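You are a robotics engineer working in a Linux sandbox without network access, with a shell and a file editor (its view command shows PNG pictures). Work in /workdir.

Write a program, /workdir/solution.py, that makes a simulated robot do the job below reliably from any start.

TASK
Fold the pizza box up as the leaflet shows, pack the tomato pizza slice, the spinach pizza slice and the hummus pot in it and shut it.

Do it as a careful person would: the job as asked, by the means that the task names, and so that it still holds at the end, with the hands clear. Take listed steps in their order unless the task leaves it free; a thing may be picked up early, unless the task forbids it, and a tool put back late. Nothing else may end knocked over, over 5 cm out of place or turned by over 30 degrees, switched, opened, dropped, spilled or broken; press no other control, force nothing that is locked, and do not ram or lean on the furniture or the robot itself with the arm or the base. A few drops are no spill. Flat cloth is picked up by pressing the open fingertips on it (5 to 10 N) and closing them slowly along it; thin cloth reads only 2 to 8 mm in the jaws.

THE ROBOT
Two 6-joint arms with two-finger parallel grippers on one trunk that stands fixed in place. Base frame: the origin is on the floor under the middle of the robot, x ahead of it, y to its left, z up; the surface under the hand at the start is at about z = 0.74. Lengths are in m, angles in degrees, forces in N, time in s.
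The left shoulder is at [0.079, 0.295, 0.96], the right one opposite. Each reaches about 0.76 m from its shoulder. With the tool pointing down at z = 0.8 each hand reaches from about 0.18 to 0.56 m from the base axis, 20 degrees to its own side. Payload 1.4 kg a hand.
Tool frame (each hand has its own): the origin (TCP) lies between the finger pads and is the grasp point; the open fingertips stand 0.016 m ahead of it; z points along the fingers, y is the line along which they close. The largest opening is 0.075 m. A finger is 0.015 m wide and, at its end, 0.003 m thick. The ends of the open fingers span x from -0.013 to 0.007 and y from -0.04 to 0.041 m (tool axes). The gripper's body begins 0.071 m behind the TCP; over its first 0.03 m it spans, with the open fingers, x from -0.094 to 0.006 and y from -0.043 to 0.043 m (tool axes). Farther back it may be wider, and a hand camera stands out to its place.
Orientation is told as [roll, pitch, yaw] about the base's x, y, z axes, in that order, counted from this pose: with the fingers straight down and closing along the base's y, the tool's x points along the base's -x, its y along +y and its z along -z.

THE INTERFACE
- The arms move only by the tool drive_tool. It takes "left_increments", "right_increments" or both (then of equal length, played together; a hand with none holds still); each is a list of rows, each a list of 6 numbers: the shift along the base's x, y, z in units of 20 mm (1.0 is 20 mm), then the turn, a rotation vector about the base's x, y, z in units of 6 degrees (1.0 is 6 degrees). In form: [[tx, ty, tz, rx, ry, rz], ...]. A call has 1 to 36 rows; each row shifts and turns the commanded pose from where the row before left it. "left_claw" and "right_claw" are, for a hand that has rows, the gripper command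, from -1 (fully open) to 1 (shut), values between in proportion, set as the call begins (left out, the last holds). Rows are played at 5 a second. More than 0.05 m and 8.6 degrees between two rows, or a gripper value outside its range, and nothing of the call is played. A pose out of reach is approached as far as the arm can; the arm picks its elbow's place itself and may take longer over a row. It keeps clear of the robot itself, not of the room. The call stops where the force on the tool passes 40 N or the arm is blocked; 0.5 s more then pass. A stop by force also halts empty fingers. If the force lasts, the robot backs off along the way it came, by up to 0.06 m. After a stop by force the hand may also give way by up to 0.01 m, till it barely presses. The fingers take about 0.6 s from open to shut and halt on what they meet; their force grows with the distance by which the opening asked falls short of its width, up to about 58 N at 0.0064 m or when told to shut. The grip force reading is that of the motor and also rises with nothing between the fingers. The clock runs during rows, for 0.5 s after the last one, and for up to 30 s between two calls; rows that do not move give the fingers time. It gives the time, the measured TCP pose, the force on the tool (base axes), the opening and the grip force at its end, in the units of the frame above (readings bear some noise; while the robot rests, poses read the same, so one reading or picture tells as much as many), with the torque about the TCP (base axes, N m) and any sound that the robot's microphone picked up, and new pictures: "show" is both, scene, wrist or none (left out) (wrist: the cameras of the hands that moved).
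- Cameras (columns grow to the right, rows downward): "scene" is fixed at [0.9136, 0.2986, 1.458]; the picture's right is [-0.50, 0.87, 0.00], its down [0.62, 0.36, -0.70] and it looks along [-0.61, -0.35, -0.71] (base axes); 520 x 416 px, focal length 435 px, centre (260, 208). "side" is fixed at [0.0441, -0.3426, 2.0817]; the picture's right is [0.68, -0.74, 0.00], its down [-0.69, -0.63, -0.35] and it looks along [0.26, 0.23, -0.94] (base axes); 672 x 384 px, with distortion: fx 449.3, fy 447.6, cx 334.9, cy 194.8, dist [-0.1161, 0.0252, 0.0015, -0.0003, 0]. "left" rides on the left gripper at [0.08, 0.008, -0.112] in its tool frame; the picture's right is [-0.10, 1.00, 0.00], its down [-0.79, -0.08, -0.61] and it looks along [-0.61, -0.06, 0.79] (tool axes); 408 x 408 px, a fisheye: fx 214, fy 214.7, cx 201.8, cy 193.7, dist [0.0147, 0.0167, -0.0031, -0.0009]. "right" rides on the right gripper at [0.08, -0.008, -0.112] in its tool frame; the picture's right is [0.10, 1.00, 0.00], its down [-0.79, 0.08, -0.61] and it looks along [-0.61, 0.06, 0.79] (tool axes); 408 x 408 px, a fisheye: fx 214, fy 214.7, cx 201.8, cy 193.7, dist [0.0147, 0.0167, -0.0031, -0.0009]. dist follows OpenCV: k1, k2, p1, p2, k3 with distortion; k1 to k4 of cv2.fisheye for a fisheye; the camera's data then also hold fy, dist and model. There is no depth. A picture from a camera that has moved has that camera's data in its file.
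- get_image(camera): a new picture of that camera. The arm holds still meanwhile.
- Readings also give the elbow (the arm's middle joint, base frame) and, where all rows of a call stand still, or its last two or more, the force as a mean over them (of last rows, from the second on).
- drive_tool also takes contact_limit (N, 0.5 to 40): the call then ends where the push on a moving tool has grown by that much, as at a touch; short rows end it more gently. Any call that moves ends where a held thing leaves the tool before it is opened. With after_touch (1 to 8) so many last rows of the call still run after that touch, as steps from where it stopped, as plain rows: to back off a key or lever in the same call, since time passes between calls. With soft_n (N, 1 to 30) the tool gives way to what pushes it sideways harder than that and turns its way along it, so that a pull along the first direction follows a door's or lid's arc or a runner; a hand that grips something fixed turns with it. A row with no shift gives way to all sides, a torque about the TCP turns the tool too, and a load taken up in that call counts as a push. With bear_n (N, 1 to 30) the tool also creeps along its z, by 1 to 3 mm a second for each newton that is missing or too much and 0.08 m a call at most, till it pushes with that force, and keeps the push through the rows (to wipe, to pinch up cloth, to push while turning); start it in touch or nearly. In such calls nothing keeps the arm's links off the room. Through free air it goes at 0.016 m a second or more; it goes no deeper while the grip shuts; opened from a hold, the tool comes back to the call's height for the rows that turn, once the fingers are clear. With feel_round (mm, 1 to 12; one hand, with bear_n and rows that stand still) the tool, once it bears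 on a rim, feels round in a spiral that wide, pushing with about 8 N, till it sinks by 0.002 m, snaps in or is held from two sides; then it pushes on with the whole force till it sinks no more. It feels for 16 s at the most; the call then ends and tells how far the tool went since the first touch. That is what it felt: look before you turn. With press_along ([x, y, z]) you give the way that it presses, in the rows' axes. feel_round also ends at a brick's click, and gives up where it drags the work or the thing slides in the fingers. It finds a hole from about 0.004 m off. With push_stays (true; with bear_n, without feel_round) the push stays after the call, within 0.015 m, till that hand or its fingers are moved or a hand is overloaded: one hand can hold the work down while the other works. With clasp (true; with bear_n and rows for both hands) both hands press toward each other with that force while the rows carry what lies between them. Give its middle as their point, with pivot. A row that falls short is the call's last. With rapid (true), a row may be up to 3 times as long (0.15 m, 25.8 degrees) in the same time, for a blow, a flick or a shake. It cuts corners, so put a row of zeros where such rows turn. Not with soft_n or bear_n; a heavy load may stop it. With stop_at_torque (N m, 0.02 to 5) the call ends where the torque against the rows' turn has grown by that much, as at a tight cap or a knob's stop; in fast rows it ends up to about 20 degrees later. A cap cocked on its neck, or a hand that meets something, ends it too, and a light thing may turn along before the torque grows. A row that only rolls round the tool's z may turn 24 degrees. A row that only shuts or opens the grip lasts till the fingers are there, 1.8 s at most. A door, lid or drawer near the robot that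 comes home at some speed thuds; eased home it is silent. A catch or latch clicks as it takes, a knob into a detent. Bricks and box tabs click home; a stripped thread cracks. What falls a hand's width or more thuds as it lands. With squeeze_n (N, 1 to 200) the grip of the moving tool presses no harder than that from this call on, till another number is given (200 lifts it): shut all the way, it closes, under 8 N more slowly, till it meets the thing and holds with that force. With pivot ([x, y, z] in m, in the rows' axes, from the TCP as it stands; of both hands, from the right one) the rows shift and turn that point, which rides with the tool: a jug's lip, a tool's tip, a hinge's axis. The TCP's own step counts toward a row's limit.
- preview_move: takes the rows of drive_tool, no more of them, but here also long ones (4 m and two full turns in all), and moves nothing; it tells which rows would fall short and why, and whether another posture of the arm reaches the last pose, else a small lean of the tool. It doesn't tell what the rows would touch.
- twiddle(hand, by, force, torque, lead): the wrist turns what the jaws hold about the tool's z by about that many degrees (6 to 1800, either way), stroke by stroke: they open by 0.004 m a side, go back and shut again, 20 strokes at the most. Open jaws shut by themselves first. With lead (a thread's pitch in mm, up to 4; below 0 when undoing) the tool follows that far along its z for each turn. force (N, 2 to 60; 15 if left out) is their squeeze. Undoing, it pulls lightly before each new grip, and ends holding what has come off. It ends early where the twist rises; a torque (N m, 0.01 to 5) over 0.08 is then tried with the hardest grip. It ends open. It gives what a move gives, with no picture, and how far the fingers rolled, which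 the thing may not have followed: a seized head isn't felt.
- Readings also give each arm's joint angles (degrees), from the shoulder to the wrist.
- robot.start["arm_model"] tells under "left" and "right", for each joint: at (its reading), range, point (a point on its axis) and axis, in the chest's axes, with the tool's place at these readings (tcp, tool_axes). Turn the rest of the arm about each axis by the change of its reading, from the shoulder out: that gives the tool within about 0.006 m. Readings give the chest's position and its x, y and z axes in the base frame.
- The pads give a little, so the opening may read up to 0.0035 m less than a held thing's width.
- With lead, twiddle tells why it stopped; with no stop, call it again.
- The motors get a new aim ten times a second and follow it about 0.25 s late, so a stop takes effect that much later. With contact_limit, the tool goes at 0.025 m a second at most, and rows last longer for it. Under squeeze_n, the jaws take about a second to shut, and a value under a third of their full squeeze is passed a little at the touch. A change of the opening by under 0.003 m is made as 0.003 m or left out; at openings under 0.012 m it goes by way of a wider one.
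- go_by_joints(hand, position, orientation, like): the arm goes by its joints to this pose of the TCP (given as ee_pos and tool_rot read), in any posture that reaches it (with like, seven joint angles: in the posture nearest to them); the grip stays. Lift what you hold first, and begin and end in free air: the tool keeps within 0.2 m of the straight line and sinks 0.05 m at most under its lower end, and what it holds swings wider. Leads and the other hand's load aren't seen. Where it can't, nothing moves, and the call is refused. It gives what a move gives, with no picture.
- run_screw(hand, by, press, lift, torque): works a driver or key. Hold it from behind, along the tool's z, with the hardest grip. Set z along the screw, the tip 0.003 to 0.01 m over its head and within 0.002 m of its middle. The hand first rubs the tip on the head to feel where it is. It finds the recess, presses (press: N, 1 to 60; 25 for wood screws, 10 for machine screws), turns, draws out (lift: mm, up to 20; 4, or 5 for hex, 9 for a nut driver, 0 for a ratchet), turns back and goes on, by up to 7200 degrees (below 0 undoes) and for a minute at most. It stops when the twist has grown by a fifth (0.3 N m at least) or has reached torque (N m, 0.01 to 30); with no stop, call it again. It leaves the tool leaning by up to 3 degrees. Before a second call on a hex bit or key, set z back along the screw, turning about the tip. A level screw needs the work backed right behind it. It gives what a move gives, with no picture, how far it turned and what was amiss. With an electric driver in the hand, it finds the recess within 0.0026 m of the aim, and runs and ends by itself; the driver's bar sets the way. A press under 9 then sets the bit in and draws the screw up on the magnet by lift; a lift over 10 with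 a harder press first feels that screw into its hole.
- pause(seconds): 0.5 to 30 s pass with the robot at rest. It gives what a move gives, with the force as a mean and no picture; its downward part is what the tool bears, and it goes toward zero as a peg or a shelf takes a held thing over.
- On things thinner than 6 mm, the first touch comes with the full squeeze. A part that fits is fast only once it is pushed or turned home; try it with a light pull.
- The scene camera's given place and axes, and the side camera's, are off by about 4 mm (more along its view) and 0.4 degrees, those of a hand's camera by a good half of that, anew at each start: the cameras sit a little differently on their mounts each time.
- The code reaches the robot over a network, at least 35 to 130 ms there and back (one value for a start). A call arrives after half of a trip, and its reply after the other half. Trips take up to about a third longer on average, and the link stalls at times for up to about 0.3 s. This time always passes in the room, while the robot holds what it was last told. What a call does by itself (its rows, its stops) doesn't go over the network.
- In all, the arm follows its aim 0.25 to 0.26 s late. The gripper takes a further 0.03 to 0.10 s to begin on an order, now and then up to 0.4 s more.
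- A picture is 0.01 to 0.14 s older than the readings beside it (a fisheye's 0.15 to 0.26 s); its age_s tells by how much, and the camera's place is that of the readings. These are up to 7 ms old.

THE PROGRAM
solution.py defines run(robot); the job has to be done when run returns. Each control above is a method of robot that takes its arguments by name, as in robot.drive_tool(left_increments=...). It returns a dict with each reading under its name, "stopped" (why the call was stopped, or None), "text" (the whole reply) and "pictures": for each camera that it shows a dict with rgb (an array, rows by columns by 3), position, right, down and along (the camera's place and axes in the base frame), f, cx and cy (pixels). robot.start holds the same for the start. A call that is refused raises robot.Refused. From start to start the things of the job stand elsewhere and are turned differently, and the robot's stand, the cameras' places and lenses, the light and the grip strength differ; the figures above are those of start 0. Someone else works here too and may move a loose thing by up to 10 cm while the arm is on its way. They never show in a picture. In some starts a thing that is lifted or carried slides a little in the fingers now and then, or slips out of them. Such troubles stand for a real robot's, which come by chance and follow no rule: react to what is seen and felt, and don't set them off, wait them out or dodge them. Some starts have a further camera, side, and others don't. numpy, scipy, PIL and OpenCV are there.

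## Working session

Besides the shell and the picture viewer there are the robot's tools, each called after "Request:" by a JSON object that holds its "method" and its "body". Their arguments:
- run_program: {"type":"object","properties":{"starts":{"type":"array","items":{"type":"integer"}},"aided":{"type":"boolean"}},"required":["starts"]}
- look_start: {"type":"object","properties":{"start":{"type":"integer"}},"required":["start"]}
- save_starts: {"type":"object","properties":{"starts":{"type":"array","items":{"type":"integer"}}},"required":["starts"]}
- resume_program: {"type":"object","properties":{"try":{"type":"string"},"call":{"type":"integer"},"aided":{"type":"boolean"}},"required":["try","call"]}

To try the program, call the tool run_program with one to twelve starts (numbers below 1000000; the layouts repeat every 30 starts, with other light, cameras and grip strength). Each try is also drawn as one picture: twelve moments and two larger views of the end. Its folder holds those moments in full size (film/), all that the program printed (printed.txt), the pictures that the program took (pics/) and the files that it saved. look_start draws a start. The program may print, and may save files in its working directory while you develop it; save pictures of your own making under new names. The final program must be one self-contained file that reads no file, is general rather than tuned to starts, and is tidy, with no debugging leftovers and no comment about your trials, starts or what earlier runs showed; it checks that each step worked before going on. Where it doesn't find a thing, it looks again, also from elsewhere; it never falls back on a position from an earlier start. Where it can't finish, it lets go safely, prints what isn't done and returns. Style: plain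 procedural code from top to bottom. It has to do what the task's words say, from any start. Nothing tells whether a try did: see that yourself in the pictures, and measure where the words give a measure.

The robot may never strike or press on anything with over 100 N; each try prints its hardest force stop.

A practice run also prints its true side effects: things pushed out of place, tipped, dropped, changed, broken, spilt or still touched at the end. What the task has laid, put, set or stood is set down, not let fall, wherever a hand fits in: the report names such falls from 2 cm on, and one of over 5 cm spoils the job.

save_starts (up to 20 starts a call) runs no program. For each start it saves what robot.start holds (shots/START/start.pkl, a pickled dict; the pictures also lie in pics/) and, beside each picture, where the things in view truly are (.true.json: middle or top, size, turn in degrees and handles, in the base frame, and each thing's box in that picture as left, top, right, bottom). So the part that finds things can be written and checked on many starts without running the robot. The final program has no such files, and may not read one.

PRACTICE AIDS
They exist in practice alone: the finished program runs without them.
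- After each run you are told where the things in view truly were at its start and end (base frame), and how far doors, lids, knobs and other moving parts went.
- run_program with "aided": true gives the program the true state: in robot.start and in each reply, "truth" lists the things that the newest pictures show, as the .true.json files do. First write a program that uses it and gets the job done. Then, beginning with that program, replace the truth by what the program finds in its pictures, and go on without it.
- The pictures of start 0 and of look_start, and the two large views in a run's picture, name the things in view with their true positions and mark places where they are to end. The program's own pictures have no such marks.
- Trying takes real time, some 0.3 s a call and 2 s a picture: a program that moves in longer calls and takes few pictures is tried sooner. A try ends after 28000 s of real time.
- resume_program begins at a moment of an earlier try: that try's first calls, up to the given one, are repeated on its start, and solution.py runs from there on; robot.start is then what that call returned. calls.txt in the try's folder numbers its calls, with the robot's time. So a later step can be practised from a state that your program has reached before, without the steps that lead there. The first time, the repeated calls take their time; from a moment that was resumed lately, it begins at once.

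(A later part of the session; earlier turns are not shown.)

View /workdir/tmp/m.png

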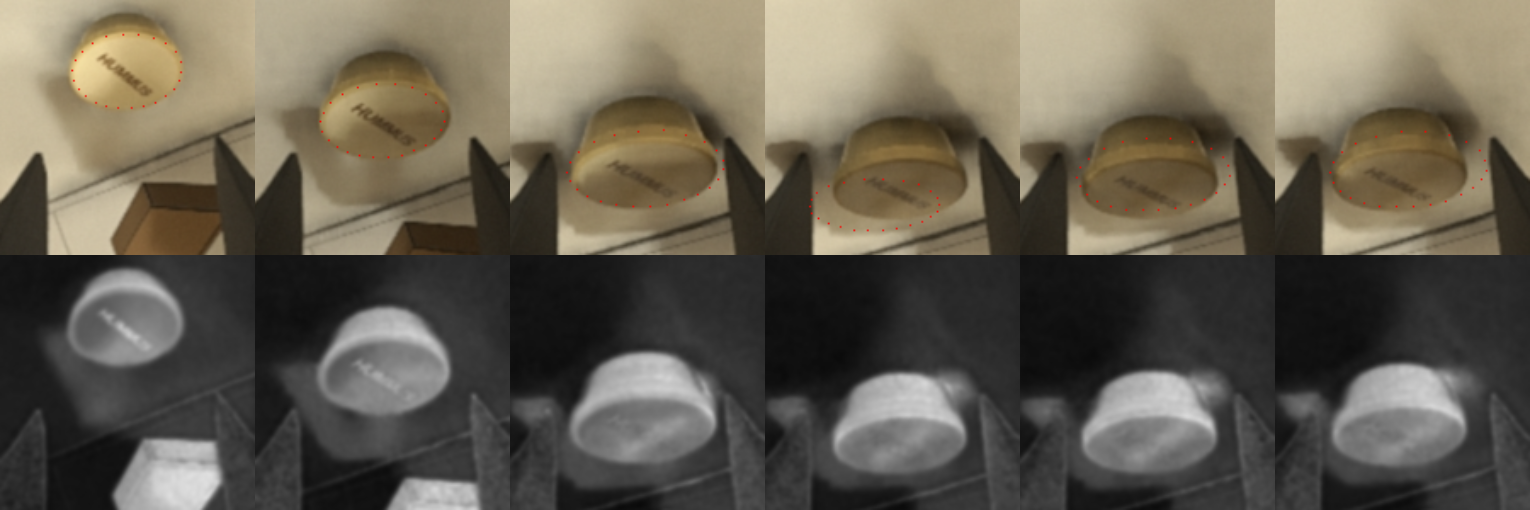

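```bash
cd /workdir && wc -l src/*.py && cat build.py && cat src/g_pack.py
```

```text
   160 src/a_geom.py
   348 src/b_track.py
   331 src/c_arm.py
   217 src/d_see.py
   216 src/dev.py
   161 src/e_place.py
   392 src/f_fold.py
   259 src/g_pack.py
    99 src/h_shut.py
    58 src/i_main.py
  2241 total
#!/usr/bin/env python3
"""build.py            -> solution.py is the final program
   build.py 'code'     -> the final program + src/dev.py, whose run() executes the code given"""
import re, sys, glob, os
parts = sorted(glob.glob('/workdir/src/[a-z]_*.py'))
text = ''
for p in parts:
    s = re.sub(r'^from [a-z]_\w+ import \*\n+', '', open(p).read(), flags=re.M)
    text += s.rstrip('\n') + '\n\n\n'
text = text.rstrip('\n') + '\n'
open('/workdir/final.py', 'w').write(text)
dev = open('/workdir/src/dev.py').read()
open('/workdir/lib.py', 'w').write(text + '\n\n' + dev)
if len(sys.argv) > 1:
    body = sys.argv[1] if sys.argv[1] != '-' else sys.stdin.read()
    text += '\n\n' + dev + '\n\ndef script():\n' + ''.join('    ' + l + '\n' for l in body.strip('\n').split('\n')) + '\n\nrun = dev_run\n'
open('/workdir/solution.py', 'w').write(text)
compile(text, 'solution.py', 'exec')
print(len(open('/workdir/final.py').read().split('\n')), 'lines')
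from f_fold import *


# ---------------------------------------------------------------- packing the food

PAD = (0, 0, 7)                                        # mm: the point between the pads that takes the middle of a piece
PLACES = {TOMATO: (-27, -37), SPINACH: (-27, 29), POT: (53, -4)}
BAYS = {TOMATO: ((-88, -77), (32, -6)), SPINACH: ((-88, -20), (32, 69)), POT: ((-88, -77), (88, 69))}


def width(name):
    return FOOD_SIZE[name][0] * 1000


def foot(name, T, spin=0.0):
    """The frame under the middle of a piece; x runs along a slice."""
    return T @ pose([0, 0, -FOOD_SIZE[name][2]], turn([0, 0, 90 + spin]))


def foot_like(name, frame):
    """The frame under a piece as it was last seen, turned as nearly like this one as its shape allows."""
    spin = heading(frame) - heading(foot(name, world["food"][name]))
    return foot(name, world["food"][name], spin if name == POT else 180 * np.round(spin / 180))


def holding(frame, tilt, z=0.0):
    return spot((0, 0, 10 + z), facing(tilt=tilt), PAD, frame)


def leeway(hand, T, jaws, things):
    """How much room a pose leaves: mm from other things and the trunk, and degrees in the joints, also a little higher."""
    points = apply(T, hand_points(jaws))
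    room = min(clearance(things, points) - 4, 1000 * (points[points[:, 2] < 0.88, 0].min(initial=1) - TRUNK))
    for height in (0, 60):
        room = room if room < 0 else min(room, joint_room(hand, raised(T, height)) - 3)
    return room


def choose_grip(name, T, things):
    """The best way to take a piece that lies so, and to set it into the box: its leeway, frame and tilt."""
    place = world["box"] @ pose(mm(*PLACES[name], 2.6))
    tilts = [tilt for tilt in ((23, 27, 31) if name == POT else range(0, 36, 7)) if joint_room("left", holding(place, tilt, 60)) > 3]
    grips = [(leeway("left", holding(foot(name, T, spin), tilt), width(name) + 18, things), foot(name, T, spin), tilt)
             for spin in range(0, 360, 15 if name == POT else 180) for tilt in tilts]
    return max(grips, key=lambda grip: grip[0] if grip[0] < 0 else 20 + min(grip[0], 14) - abs(grip[2] - 10) / 5, default=(-90, T, 0))


def seek(name):
    """Look for a piece of food from one place after another."""
    world["food"].pop(name, None)
    for x, y, tilt, yaw in LOOKOUTS:
        approach("left", over_table(x, y, 0.98, tilt, yaw), jaws=WIDEST, squeeze_n=200)
        views = [take_view(camera) for camera in ("left", *world["cameras"])]
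        if find_food(name, views):
            carve(views[0])
            return
    raise NotDone(f"the {name} was not found")


def see_food(name, hand, reach=0.13):
    """Find a piece anew from where the hand is. Gives whether it still lies where it was thought to."""
    before, view = world["food"][name], take_view(hand)
    if not any(find_food(name, [view], before, r) for r in sorted({reach, 0.13})):
        seek(name)
        return False
    carve(view)
    now = world["food"][name]
    return np.linalg.norm((now - before)[:2, 3]) < 0.02 and (name == POT or abs(now[:3, 0] @ before[:3, 0]) > cosd(15))


def touch_down(hand, T, press):
    """Lower the tool from close above till it bears lightly. Gives by how many mm it stays above the pose."""
    move(hand, T, step=0.005, push=(0, 0, 0))
    follow(hand, [raised(T, -1)] * 4, (0, 0, -press))
    return (true_pose(hand) - T)[2, 3] * 1000


def way_in(name, things):
    """The shortest clear way over the table to where a piece can be picked up."""
    T = world["food"][name]
    least = min(8, clearance(things, food_rim(name, T)) - 1)
    home = np.degrees(np.arctan2(*(mm(380, 130) - T[:2, 3])[::-1]))
    for length in (0.02, 0.04, 0.06, 0.09, 0.12, 0.16, 0.2):
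        for bearing in (0, 25, -25, 50, -50, 80, -80, 120, -120, 180):
            goal = pose([*length * ray(home + bearing), 0]) @ T
            if (clearance(things, np.vstack([food_rim(name, P) for P in between(T, goal, 0.01)])) >= least
                    and goal[0, 3] > world["near edge"] + 0.05 and choose_grip(name, goal, things)[0] > 5):
                return (goal - T)[:3, 3]
    return np.r_[0.04 * ray(home), 0]


def draw_in(name):
    """Slide a piece, under the lightly pressing fingertips, toward where it can be picked up."""
    def at(z):
        T = world["food"][name]
        return spot(along * np.sign(T[:3, 1] @ axis) * T[:3, 1] + (0, 0, z), axes, (7, 0, 16), pose(T[:3, 3]))

    things, axis, touches = obstacles(name), world["food"][name][:3, 1], []
    way = way_in(name, things)
    for hand in HANDS:
        bearing = np.degrees(np.arctan2(*(world["food"][name][:2, 3] - world[hand]["points"][0, :2])[::-1]))
        for along in (0, 12, -12) if name == POT else (0, 18, -18, 36, -36):
            for tilt in range(10, 51, 8):
                axes = turn([0, 0, bearing]) @ facing(tilt=tilt)
                room = min(10, leeway(hand, at(0), 0, things))
                touches.append((room - 30 * (room < 0) - abs(along) / 12 - tilt / 20 - 3 * (hand == "right"), hand, along, axes))
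    _, hand, along, axes = max(touches, key=lambda touch: touch[0])
    park("left" if hand == "right" else "right")
    approach(hand, at(60), 105 if hand == "left" else 200, jaws=0, squeeze_n=200)
    if see_food(name, hand):
        move(hand, at(14))
        settle(hand, at(14), 2)
        touch_down(hand, at(0), 3)
        T, follows = true_pose(hand), 0.94 if name == POT else 0.66
        way = unit(way) * min(np.linalg.norm(way) / follows, 0.09 if name == POT else 0.055)
        follow(hand, between(T, pose(way) @ T, 0.003), 1.5 * unit(way) @ world["box"][:3, :3] - [0, 0, 3], fade=1)
        world["food"][name] = pose((true_pose(hand) - T)[:3, 3] * [follows, follows, 0]) @ world["food"][name]
        let_up(hand, 80)
        see_food(name, hand)
    park("right")


def pick(name, frame, tilt):
    """Take a piece by its sides. Gives its pose in the frame under the fingers, or None."""
    approach("left", holding(frame, tilt, 60), jaws=width(name) + 18, squeeze_n=200)
    for z, reach in ((32, 0.13), (27, 0.024)):
        if not see_food(name, "left", reach):
            return None
        frame = foot_like(name, frame)
        move("left", holding(frame, tilt, z), step=0.01)
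        settle("left", holding(frame, tilt, z), 1.5)
    high = touch_down("left", holding(frame, tilt), 1.5)
    if high < 11:
        correct("left", raised(true_pose("left"), -high), true_joints("left"))
        if not see_food(name, "left", 0.024):
            return None
        off = (world["food"][name][:3, 3] - apply(true_pose("left"), mm(*PAD))) @ frame[:3, :3]
        for _ in range(3):
            if opening("left") > width(name) + 1 and np.abs(off[:2]).max() < 0.014:
                stay("left", 6, jaws=0, squeeze_n=5 if name == POT else 3.5)
        peek("left", f"high {high:.1f} off {off[:2] * 1000}")
        if holds(name):
            return pose([off[0], 0, 0]) @ inverse(foot_like(name, frame)) @ world["food"][name]
    stay("left", 3, jaws=width(name) + 18, squeeze_n=200)
    move("left", lifted(true_pose("left"), 60))
    return None


def holds(name):
    return -12 < opening("left") - width(name) < 3


def place_for(name):
    """Where in the box a piece goes: its usual place, or a little farther from what is packed already."""
    outline = apply(inverse(foot(name, pose())), food_rim(name, pose()))[:, :2] * 1000
    outline = np.vstack([outline, [(x, side * (width(name) / 2 + 8)) for x in (-8, 8) for side in (-1, 1)]])
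    shifts = np.stack(np.meshgrid(*[np.arange(-6.0, 7)] * 2), -1).reshape(-1, 2)
    points = (shifts + PLACES[name])[:, None] + outline
    others = np.vstack([[1, 1, 0]] + [food_rim(other, T) for other, T in world["packed"].items()])[:, :2] * 1000
    room = np.min([cKDTree(others).query(points)[0], 86 - np.abs(points[..., 0]), 73 - np.abs(points[..., 1] + 3)], 0).min(1)
    return shifts[np.argmax(np.minimum(room, 6) - 0.15 * np.linalg.norm(shifts, axis=1))] + PLACES[name]


def set_down(name, T):
    """Lower the held piece till it lies, and let go. Does not let go of a piece that has come to rest too high."""
    for z in (22, 7):
        move("left", raised(T, z), step=0.008)
        settle("left", raised(T, z), 1.2)
    high = touch_down("left", T, 1.5)
    peek("left", f"set {high:.1f}")
    if high < 10:
        stay("left", 4, jaws=width(name) + 7, squeeze_n=200)
    move("left", raised(true_pose("left"), 65 - high), step=0.012)
    return high < 10


def carry(name, goal):
    """Take the held piece to a pose, no higher than the things on the way require."""
    things, load = obstacles(name), np.vstack([hand_points(60), RING * 0.055 + mm(*TIP), RING * 0.03 + mm(*TIP)])
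    for height in (66, 100, 130):
        ends = lifted(true_pose("left"), height), lifted(goal, height)
        if clearance(things, np.vstack([apply(T, load) for T in between(*ends, 0.015, 10)])) > 9:
            break
    move("left", *ends, goal, step=0.015)


def put(name, tilt, seat):
    """Bring the held piece over its place, see how it sits in the hand, and lay it in the box. Gives whether it got there."""
    def under(shift=0):
        return world["box"] @ pose(mm(u + shift, v, 2.6) - [seat[0, 3], 0, 0])

    u, v = place_for(name)
    carry(name, holding(under(), tilt, 62))
    if not holds(name):
        return False
    views = look("left")
    frame = true_pose("left") @ inverse(holding(pose(), tilt))
    T, score = search_food(views[:1], name, frame @ seat, 0.024, 0)
    print("in hand", (inverse(frame) @ T)[:2, 3] * 1000, round(score, 2), "was", round(seat[0, 3] * 1000, 1), "to", u, v)
    if score > 0.45:
        seat[0, 3] = (inverse(frame) @ T)[0, 3]
    for shift in (0, 3, -3):
        if holds(name) and set_down(name, holding(under(shift), tilt)):
            world["food"][name] = under(shift) @ seat
            return True
    return False


def fetch(name):
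    """Bring a piece within reach, pick it up and lay it in the box; put it back if that fails with the piece in hand."""
    for _ in range(8):
        rating, frame, tilt = choose_grip(name, world["food"][name], obstacles(name))
        print("grip", round(rating, 1), frame[:2, 3] * 1000, round(heading(frame)), tilt)
        seat = pick(name, frame, tilt) if rating > 0 else draw_in(name)
        if seat is not None:
            back = true_pose("left")
            try:
                return put(name, tilt, seat)
            finally:
                if holds(name):
                    carry(name, raised(back, 40))
                    set_down(name, back)
    return False


def review():
    """See how the pieces lie in the box."""
    approach("left", spot((-10, 0, 110), facing(tilt=12)), jaws=WIDEST, squeeze_n=200)
    views = look("left")
    for name in PLACES:
        T = world["box"] @ world["packed"].pop(name) if name in world["packed"] else world["food"].get(name)
        if T is not None and in_box(T):
            world["food"].pop(name, None)
            if any(find_food(name, views, T, reach) for reach in (0.024, 0.1)) and in_box(world["food"][name]):
                world["packed"][name] = inverse(world["box"]) @ world["food"].pop(name)
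                print(name[0], world["packed"][name][:2, 3] * 1000, round(heading(world["packed"][name])))


def lies_well(name):
    """Whether a piece is in the box, and leaves room for the pieces to come and for the lid's wings and flap."""
    if name not in world["packed"]:
        return False
    low, high = BAYS[POT if len(world["packed"]) == len(PLACES) else name]
    rim = food_rim(name, world["packed"][name])[:, :2] * 1000
    return (rim > low).all() and (rim < high).all()


def pack(name):
    if not lies_well(name):
        place_box("pack")
        park("right")
        if name in world["packed"]:
            world["food"][name] = world["box"] @ world["packed"].pop(name)
        if name not in world["food"]:
            seek(name)
        if not fetch(name):
            seek(name)
        review()
    return lies_well(name)
```

```bash
cd /workdir && cat src/a_geom.py src/c_arm.py
```

```text
import re

import numpy as np
import cv2
from scipy.optimize import lsq_linear
from scipy.spatial import cKDTree
from scipy.spatial.transform import Rotation


# ---------------------------------------------------------------- poses

def unit(v):
    v = np.asarray(v, float)
    return v / np.linalg.norm(v)


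def cosd(angle):
    return np.cos(np.radians(angle))


def sind(angle):
    return np.sin(np.radians(angle))


def mm(*values):
    return np.array(values, float) / 1000


def turn(vector_deg):
    return cv2.Rodrigues(np.radians(np.asarray(vector_deg, float)))[0]


def turn_vector(matrix):
    return Rotation.from_matrix(matrix).as_rotvec(degrees=True)


def pose(position=(0, 0, 0), matrix=None):
    T = np.eye(4)
    T[:3, 3] = position
    if matrix is not None:
        T[:3, :3] = matrix
    return T


def inverse(T):
    return pose(-T[:3, :3].T @ T[:3, 3], T[:3, :3].T)


def apply(T, points):
    return np.asarray(points, float) @ T[:3, :3].T + T[:3, 3]


def about(point, vector_deg):
    """The motion that turns space about a line through a point."""
    R = turn(vector_deg)
    return pose(np.asarray(point, float) - R @ np.asarray(point, float), R)


def tool_matrix(roll, pitch, yaw):
    return Rotation.from_euler("xyz", [roll, pitch, yaw], degrees=True).as_matrix() @ np.diag([-1.0, 1.0, -1.0])


def read_pose(reply, hand):
    return pose(reply[hand + "_ee_pos"], tool_matrix(*reply[hand + "_tool_rot"]))


# ---------------------------------------------------------------- cameras

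def camera_pose(picture):
    axes = np.stack([picture["right"], picture["down"], picture["along"]], 1)
    u, _, vt = np.linalg.svd(axes)
    return pose(picture["position"], u @ vt)


def project(picture, points):
    """Pixels of points that are given in the camera's own frame."""
    x, y, z = points[..., 0], points[..., 1], points[..., 2]
    if picture.get("model") == "fisheye":
        k = picture["dist"]
        r = np.hypot(x, y) + 1e-12
        angle = np.minimum(np.arctan2(r, z), 1.5)
        a2 = angle * angle
        scale = angle * (1 + a2 * (k[0] + a2 * (k[1] + a2 * (k[2] + a2 * k[3])))) / r
        x, y = x * scale, y * scale
    else:
        z = np.maximum(z, 1e-3)
        x, y = np.clip(x / z, -1.5, 1.5), np.clip(y / z, -1.5, 1.5)
        if picture.get("dist") is not None:
            k1, k2, p1, p2, k3 = picture["dist"]
            r2 = x * x + y * y
            scale = 1 + r2 * (k1 + r2 * (k2 + r2 * k3))
            x, y = (x * scale + 2 * p1 * x * y + p2 * (r2 + 2 * x * x),
                    y * scale + p1 * (r2 + 2 * y * y) + 2 * p2 * x * y)
    return np.stack([picture["f"] * x + picture["cx"], picture.get("fy", picture["f"]) * y + picture["cy"]], -1)


def sample(image, pixels):
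    flat = pixels.reshape(-1, pixels.shape[-2], 2).astype(np.float32)
    values = cv2.remap(image, flat[..., 0], flat[..., 1], cv2.INTER_LINEAR, borderMode=cv2.BORDER_CONSTANT)
    return values.reshape(pixels.shape[:-1] + image.shape[2:])


# ---------------------------------------------------------------- the blank
# Box frame, in m: origin on the table under the floor's middle, x to the far side wall, y to the front wall.

CARD = 0.0026
MID = CARD / 2


def mirrored(half):
    return half + [(-x, y) for x, y in reversed(half)]


def blank_panels():
    """name: (parent, point on the crease, axis of the fold, outline), as the blank lies flat."""
    panels = {
        "floor": (None, (0, 0), (1, 0), mirrored([(91.5, -81.5), (91.5, 81.5)])),
        "front": ("floor", (0, 81.5), (1, 0), mirrored([(91.5, 81.5), (91.5, 130.6)])),
        "top": ("front", (0, 130.6), (1, 0), mirrored([(88.2, 130.6), (88.2, 137.4)])),
        "inner": ("top", (0, 137.4), (1, 0), mirrored([(88.2, 137.4), (86.2, 184.2), (67, 184.2), (65, 187),
                                                        (35, 187), (33, 184.2)])),
        "back": ("floor", (0, -81.5), (-1, 0), mirrored([(91.5, -130.8), (91.5, -81.5)])),
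        "lid": ("back", (0, -130.8), (-1, 0), mirrored([(87, -284.2), (87, -130.8)])),
        "flap": ("lid", (0, -284.2), (-1, 0), mirrored([(70.5, -324.5), (82, -284.2)])),
    }
    for name, s in (("far", 1), ("near", -1)):
        def side(points):
            return [(s * x, y) for x, y in points][::s]
        panels[name + " side"] = ("floor", (s * 91.5, 0), (0, -s),
                                  side([(91.5, -78.3), (140.6, -78.3), (140.6, 78.3), (91.5, 78.3)]))
        panels[name + " front ear"] = (name + " side", (0, 78.3), (1, 0),
                                       side([(94.5, 78.3), (138.8, 78.3), (138.8, 119), (128, 137.5), (94.5, 137.5)]))
        panels[name + " back ear"] = (name + " side", (0, -78.3), (-1, 0),
                                      side([(94.5, -133.5), (128, -133.5), (138.8, -115), (138.8, -78.3), (94.5, -78.3)]))
        panels[name + " wing"] = ("lid", (s * 87, 0), (0, -s),
                                  side([(87, -275.7), (127.6, -261), (127.6, -180), (116.3, -157.7), (104.3, -143.7), (87, -135)]))
    return {name: (parent, np.array([*point, 0]) / 1000 + [0, 0, MID], np.array([*axis, 0.0]), np.array(outline) / 1000)
            for name, (parent, point, axis, outline) in panels.items()}


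PANELS = blank_panels()
HINGES = [name for name in PANELS if name != "floor"]


def panel_poses(angles):
    """For each panel, the motion that takes it from where it lies flat to where it stands at these fold angles."""
    poses = {"floor": np.eye(4)}
    for name in HINGES:
        parent, point, axis, _ = PANELS[name]
        poses[name] = poses[parent] @ about(point, axis * angles.get(name, 0.0))
    return poses


def inside(outline, points):
    """Which of the points lie within a polygon."""
    a, b = outline, np.roll(outline, -1, 0)
    x, y = points[..., 0, None], points[..., 1, None]
    spans = (a[:, 1] > y) != (b[:, 1] > y)
    cross = a[:, 0] + (y - a[:, 1]) * (b[:, 0] - a[:, 0]) / (b[:, 1] - a[:, 1] + 1e-15)
    return (spans & (x < cross)).sum(-1) % 2 == 1
from b_track import *


# ---------------------------------------------------------------- the arms

HANDS = ("left", "right")
JOINTS = [0, 1, 3, 4, 5, 6]
STIFFNESS = np.array([80.0, 80, 80, 10, 10, 10])       # N m per radian
FLEX = np.array([0.03, 0.035, 0.065, 0.065, 0.1, 0])   # the share of a joint's give that its reading misses
MOST_LEAD, MOST_GAP = 12.0, 0.11                       # how far a command may lead: degrees a joint, m at the tool
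STRETCHED = 24.0                                       # degrees: an elbow straighter than this is of no use
TIP = (0, 0, 16)                                       # mm: between the fingertips, in the tool's frame
WIDEST = 75.0                                          # mm
TABLE = 0.74

world = {}                                             # the robot, its last reply and all that is known of the scene


class Halted(Exception):
    """A move ended against something, or what the hand worked on was not as it should be."""


class NotDone(Exception):
    """A step could not be finished."""


def start_arms(robot):
    reply = robot.start
    world.update(robot=robot, reply=reply, heard="")
    for hand in HANDS:
        model = reply["arm_model"][hand]
        chest = pose(reply["chest position"], np.array(reply["chest axes"]).T)
        u, _, vt = np.linalg.svd(chest[:3, :3] @ np.array(model["tool_axes"]).T)
        world[hand] = {
            "points": apply(chest, np.array(model["point"])[JOINTS]),
            "axes": np.array([unit(chest[:3, :3] @ model["axis"][k]) for k in JOINTS]),
            "at": np.array(model["at"])[JOINTS], "range": np.array(model["range"])[JOINTS],
            "tool": pose(apply(chest, model["tcp"]), u @ vt),
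            "command": read_pose(reply, hand), "adrift": False,
            "offset": np.zeros(6),                     # true joint angles less those read
            "lag": np.array([[0.33, 1.05, 0.45, 0.55, 0.75, 0.45],           # command less reading, turning up
                             [-0.37, -1.15, -0.9, -0.47, -0.8, -0.6]]),      # and turning down
            "push": np.zeros(6),                       # force and torque that the tool is asked to exert
        }
        world[hand]["range"][2, 0] = STRETCHED


def forward(hand, joints):
    """The tool's pose at these joint angles, and its Jacobian."""
    arm = world[hand]
    T, points, axes = np.eye(4), [], []
    for point, axis, angle in zip(arm["points"], arm["axes"], joints - arm["at"]):
        points.append(apply(T, point))
        axes.append(T[:3, :3] @ axis)
        T = T @ about(point, axis * angle)
    T = T @ arm["tool"]
    return T, np.hstack([np.cross(axes, T[:3, 3] - points), axes]).T


def pose_error(goal, T):
    return np.r_[goal[:3, 3] - T[:3, 3], cv2.Rodrigues(goal[:3, :3] @ T[:3, :3].T)[0].ravel()]


def solve(hand, goal, joints):
    """Joint angles for a tool pose, from a guess near by, and whether they meet it."""
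    for _ in range(25):
        T, J = forward(hand, joints)
        error = pose_error(goal, T)
        if np.abs(error).max() < 2e-5:
            return joints, True
        step = np.degrees(np.linalg.solve(J.T @ J + 1e-6 * np.eye(6), J.T @ error))
        joints = joints + step / max(1.0, np.abs(step).max() / 25)
    return joints, False


def reach_for(hand, goal, joints):
    """Joint angles for the next pose of a path; at the end of its reach, the tool leans rather than falls short."""
    limits = world[hand]["range"] + world[hand]["offset"][:, None] + [2, -2]
    found, met = solve(hand, goal, joints)
    if met and np.array_equal(found, np.clip(found, *limits.T)):
        return found
    weight = np.repeat([1, 0.04], 3)
    for _ in range(8):
        T, J = forward(hand, joints)
        error = pose_error(goal, T) * weight
        bounds = np.radians(limits.T - joints)
        joints = joints + 0.7 * np.degrees(lsq_linear(J * weight[:, None], error, bounds, "bvls").x)
    if np.linalg.norm(error) > 0.015:
        raise Halted("a pose is out of reach")
    return joints


def joint_room(hand, goal):
    """By how many degrees the joints stay within their ranges at a pose; below zero where it is out of reach."""
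    arm = world[hand]
    way = goal[:3, 3] - arm["points"][0]
    heading = np.degrees(np.arctan2(way[1], way[0])) * np.sign(arm["axes"][0][2])
    joints, met = solve(hand, goal, np.array([heading, 45.0, 90, 45, 90, 0]))
    joints = (joints - arm["offset"] + 180) % 360 - 180
    return np.minimum(joints - arm["range"][:, 0], arm["range"][:, 1] - joints).min() if met else -90.0


def read_joints(hand):
    reply = world["reply"]
    return solve(hand, read_pose(reply, hand), np.array(reply[hand + "_joint angles"])[JOINTS])[0]


def give(hand, joints, push):
    """How far each joint's command has to lead for the tool to push with this force and torque."""
    J = forward(hand, joints)[1]
    lead = J.T @ push / STIFFNESS
    return np.degrees(lead) / max(1.0, np.degrees(np.abs(lead).max()) / MOST_LEAD, np.linalg.norm(J[:3] @ lead) / MOST_GAP)


def true_joints(hand):
    joints = read_joints(hand) + world[hand]["offset"]
    return joints - FLEX * give(hand, joints, world[hand]["push"])


def true_pose(hand):
    return forward(hand, true_joints(hand))[0]


def correct(hand, T, joints):
    """Learn the joints' offsets from where the tool is found to be at these angles."""
    world[hand]["offset"] = world[hand]["offset"] + solve(hand, T, joints)[0] - joints


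def opening(hand):
    return world["reply"][hand + "_opening"] * 1000


def wrench(T, at, force):
    """Force and torque about the TCP, for a force in the box's axes at a point of the tool (mm), and a torque if given."""
    load = (np.r_[force, 0, 0, 0][:6].reshape(2, 3) @ world["box"][:3, :3].T).ravel()
    return load + np.r_[0, 0, 0, np.cross(T[:3, :3] @ mm(*at), load[:3])]


def between(a, b, step, turn_step=4.0):
    """Poses from after a up to b, evenly spaced."""
    shift, spin = b[:3, 3] - a[:3, 3], turn_vector(b[:3, :3] @ a[:3, :3].T)
    count = int(max(1, np.ceil(np.linalg.norm(shift) / step), np.ceil(np.linalg.norm(spin) / turn_step)))
    return [pose(a[:3, 3] + shift * k / count, turn(spin * k / count) @ a[:3, :3]) for k in range(1, count + 1)]


def command_pose(hand, joints):
    limits = world[hand]["range"]
    return forward(hand, np.clip(joints, limits[:, 0] + 1.5, limits[:, 1] - 1.5))[0]


def commands_for(hand, path, pushes):
    """Commands that make the soft, rubbing joints follow a path of true poses and exert the given pushes."""
    arm = world[hand]
    joints = [true_joints(hand)]
    for goal in path:
        joints.append(reach_for(hand, goal, joints[-1]))
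    joints = np.array(joints)
    loads = [(1 + FLEX) * give(hand, q, push) for q, push in zip(joints, [arm["push"]] + pushes)]
    steps = np.diff(joints, axis=0)
    middle, half = arm["lag"].mean(0), (arm["lag"][0] - arm["lag"][1]) / 2
    aims, lead = [], np.zeros(6)
    for k in range(len(steps)):
        ahead = steps[k:k + 3].sum(0) if k + 1 < len(steps) else steps[max(0, k - 2):].sum(0)
        lead = np.where(np.abs(ahead) > 0.06, np.sign(ahead), lead * 0.7)
        if k == 0:
            aims.append(joints[0] + middle + half * lead * 0.8 + loads[0])
        aims.append(joints[k + 1] + middle + half * lead + loads[k + 1])
    arm["push"] = pushes[-1]
    return [command_pose(hand, q - arm["offset"]) for q in aims], joints


def play(commands, jaws=None, **options):
    """Send lists of commanded poses, one for each hand that moves. Gives whether all of it was played."""
    rows = {}
    for hand, poses in commands.items():
        rows[hand] = []
        for goal in poses:
            for T in between(world[hand]["command"], goal, 0.045, 8.0):
                error = pose_error(T, world[hand]["command"])
                rows[hand].append(np.r_[error[:3] / 0.02, np.degrees(error[3:]) / 6].round(5).tolist())
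                world[hand]["command"] = T
    count = max(len(r) for r in rows.values())
    for first in range(0, count, 36):
        call = dict(options)
        for hand, r in rows.items():
            call[hand + "_increments"] = (r + [[0.0] * 6] * (count - len(r)))[first:first + 36]
            if jaws and hand in jaws:
                call[hand + "_claw"] = float(np.clip(1 - 2 * jaws[hand] / WIDEST, -1, 1))
        reply = world["reply"] = world["robot"].drive_tool(**call)
        world["heard"] += " ".join(line for line in reply["text"].split("\n") if line.startswith("heard"))
        if reply["stopped"]:
            held = {hand: world[hand]["push"] for hand in HANDS}
            for hand in HANDS:
                world[hand].update(command=read_pose(reply, hand), push=np.zeros(6), adrift=False)
            for hand in HANDS:
                if hand not in commands and held[hand].any():
                    lean_on(hand, held[hand])
            if "left the tool" not in reply["stopped"]:
                raise Halted(reply["stopped"])
            return False
        for hand, short in re.findall(r"(left|right) hand out of reach[^:]*: row ([\d, ]+)", reply["text"]):
            if int(short.split(",")[-1]) == len(call.get(hand + "_increments", ())):
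                world[hand]["adrift"] = True
                raise Halted("a pose was out of reach")
    return True


def restart_command(hand):
    """Make the commanded pose known again after the arm has fallen short of it."""
    reply = world["reply"]
    world["reply"] = world["robot"].go_by_joints(hand=hand, position=reply[hand + "_ee_pos"], orientation=reply[hand + "_tool_rot"],
                                                 like=reply[hand + "_joint angles"])
    world[hand].update(command=read_pose(reply, hand), push=np.zeros(6), adrift=False)


def lean_on(hand, push):
    """Exert a force and torque from where the tool stands."""
    arm, joints = world[hand], true_joints(hand)
    arm["push"] = push
    play({hand: [command_pose(hand, joints - arm["offset"] + arm["lag"].mean(0) + (1 + FLEX) * give(hand, joints, push))]})


def follow(hand, path, push=(0, 0, 0), at=TIP, jaws=None, rest=1, fade=4, **options):
    """Take the tool along true poses, one a row, while its push (N, box axes) goes over to the given ones."""
    arm = world[hand]
    forces = np.broadcast_to(np.asarray(push, float), (len(path), np.shape(push)[-1]))
    for _ in range(4):
        shares = np.minimum(1, np.arange(1, len(path) + 1) / min(len(path), fade))
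        pushes = [arm["push"] * (1 - share) + share * wrench(T, at, force) for T, force, share in zip(path, forces, shares)]
        commands, joints = commands_for(hand, path, pushes)
        if play({hand: commands + commands[-1:] * rest}, None if jaws is None else {hand: jaws}, **options):
            return joints
        here = true_pose(hand)
        nearest = np.argmin([np.linalg.norm(pose_error(T, here) * [1, 1, 1, 0.1, 0.1, 0.1]) for T in path])
        left = np.minimum(np.arange(nearest, max(len(path), nearest + 3)), len(path) - 1)
        path, forces = [path[k] for k in left], forces[left]
    raise Halted("the move was cut short again and again")


def stay(hand, rows, push=(0, 0, 0), **options):
    follow(hand, [true_pose(hand)] * rows, push, **options)


def move(hand, *goals, step=0.02, **options):
    """Go through free air by way of these poses, easing in at the end, and learn how far the joints lag."""
    arm, path = world[hand], [true_pose(hand)]
    for goal in goals:
        if len(path) == 1 or np.abs(pose_error(goal, path[-1])).max() > 1e-4:
            path += between(path[-1], goal, step, 5.0)
    last = pose_error(path[-1], path[-2])
    ending = [pose(path[-1][:3, 3] - last[:3] * f, turn(-np.degrees(last[3:]) * f) @ path[-1][:3, :3]) for f in (0.45, 0.15, 0)]
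    joints = follow(hand, path[1:-1] + ending, **options)
    if len(joints) > 4 and "push" not in options and not arm["adrift"]:
        reached = read_joints(hand)
        lag, last = solve(hand, arm["command"], reached)[0] - reached, joints[-1] - joints[-4]
        for j in np.where((np.abs(last) > 0.4) & (np.abs(last) < 5))[0]:
            way = int(last[j] < 0)
            if abs(lag[j] - arm["lag"][way, j]) < 1.0:
                arm["lag"][way, j] += 0.3 * np.clip(lag[j] - arm["lag"][way, j], -0.5, 0.5)


def settle(hand, goal, within=1.2):
    """Nudge the tool till it is within so many mm of its goal; a joint that has hardly any way to go is left alone."""
    arm = world[hand]
    weight = np.array([1000, 1000, 700, 60, 60, 40.0])
    middle, half = arm["lag"].mean(0), (arm["lag"][0] - arm["lag"][1]) / 2
    for _ in range(4):
        joints = read_joints(hand)
        T, J = forward(hand, joints + arm["offset"])
        error = pose_error(goal, T) * weight
        if np.linalg.norm(error[:3]) < within and np.linalg.norm(error[3:]) < 1.5:
            break
        used = np.ones(6, bool)
        while True:
            step = np.zeros(6)
            step[used] = np.degrees(np.linalg.lstsq(J[:, used] * weight[:, None], error, rcond=0.002)[0])
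            size = np.where(used, np.abs(step), np.inf)
            if size.min() > 0.2 or used.sum() == 2:
                break
            used[size.argmin()] = False
        aims = [joints + middle + f * step + g * half * np.sign(step) for f, g in ((0, 0.6), (0.6, 0.9), (1, 0.95))]
        play({hand: [command_pose(hand, q) for q in aims]})


def steer(hand, path, pushes, at=TIP, extra=(0, 0, 0), gain=0.5, **options):
    """Follow a short stretch in touch with the work. Gives the push to add on the next one, to make up what it fell short."""
    pushes = np.array(pushes, float)
    pushes[..., :3] += extra
    follow(hand, path, pushes, at, **options)
    T, J = forward(hand, true_joints(hand))
    J = J[:3] + np.cross(J[3:].T, T[:3, :3] @ mm(*at)).T
    short = apply(path[-1], mm(*at)) - apply(T, mm(*at))
    more = np.clip(gain * np.linalg.solve(J @ (J / STIFFNESS).T, short) @ world["box"][:3, :3], -1.5, 1.5)
    world[hand]["push"] = world[hand]["push"] + wrench(T, at, more)
    return extra + more


# Poses over the box are given in mm in its frame.

def facing(yaw=0, lean=0, tilt=0):
    """The tool's axes: turned by yaw, its fingertips tilted away from the robot and then leant toward the front wall."""
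    return turn([lean, 0, 0]) @ turn([0, -tilt, 0]) @ tool_matrix(0, 0, yaw)


def spot(point, axes, at=TIP, frame=None):
    """The tool's pose that has a point of it at a place over the box, or in another frame."""
    return (world["box"] if frame is None else frame) @ pose(mm(*point) - axes @ mm(*at), axes)


def where(hand, at=TIP):
    return apply(inverse(world["box"]) @ true_pose(hand), mm(*at)) * 1000


def raised(T, height):
    return pose(mm(0, 0, height)) @ T


def lifted(T, height):
    """The pose, raised if need be till the fingertips are so many mm over the table."""
    return raised(T, max(0, height - (apply(T, mm(*TIP))[2] - TABLE) * 1000))


def approach(hand, goal, height=105, **options):
    """Go to a pose by way of a safe height."""
    move(hand, lifted(true_pose(hand), height), lifted(goal, height), goal, step=0.03, **options)


def stretches(way, rows):
    """The rows of numbers that lead evenly from each line of a table to the next."""
    way = np.array(way, float)
    return [np.linspace(a, b, rows + 1)[1:] for a, b in zip(way, way[1:])]
```

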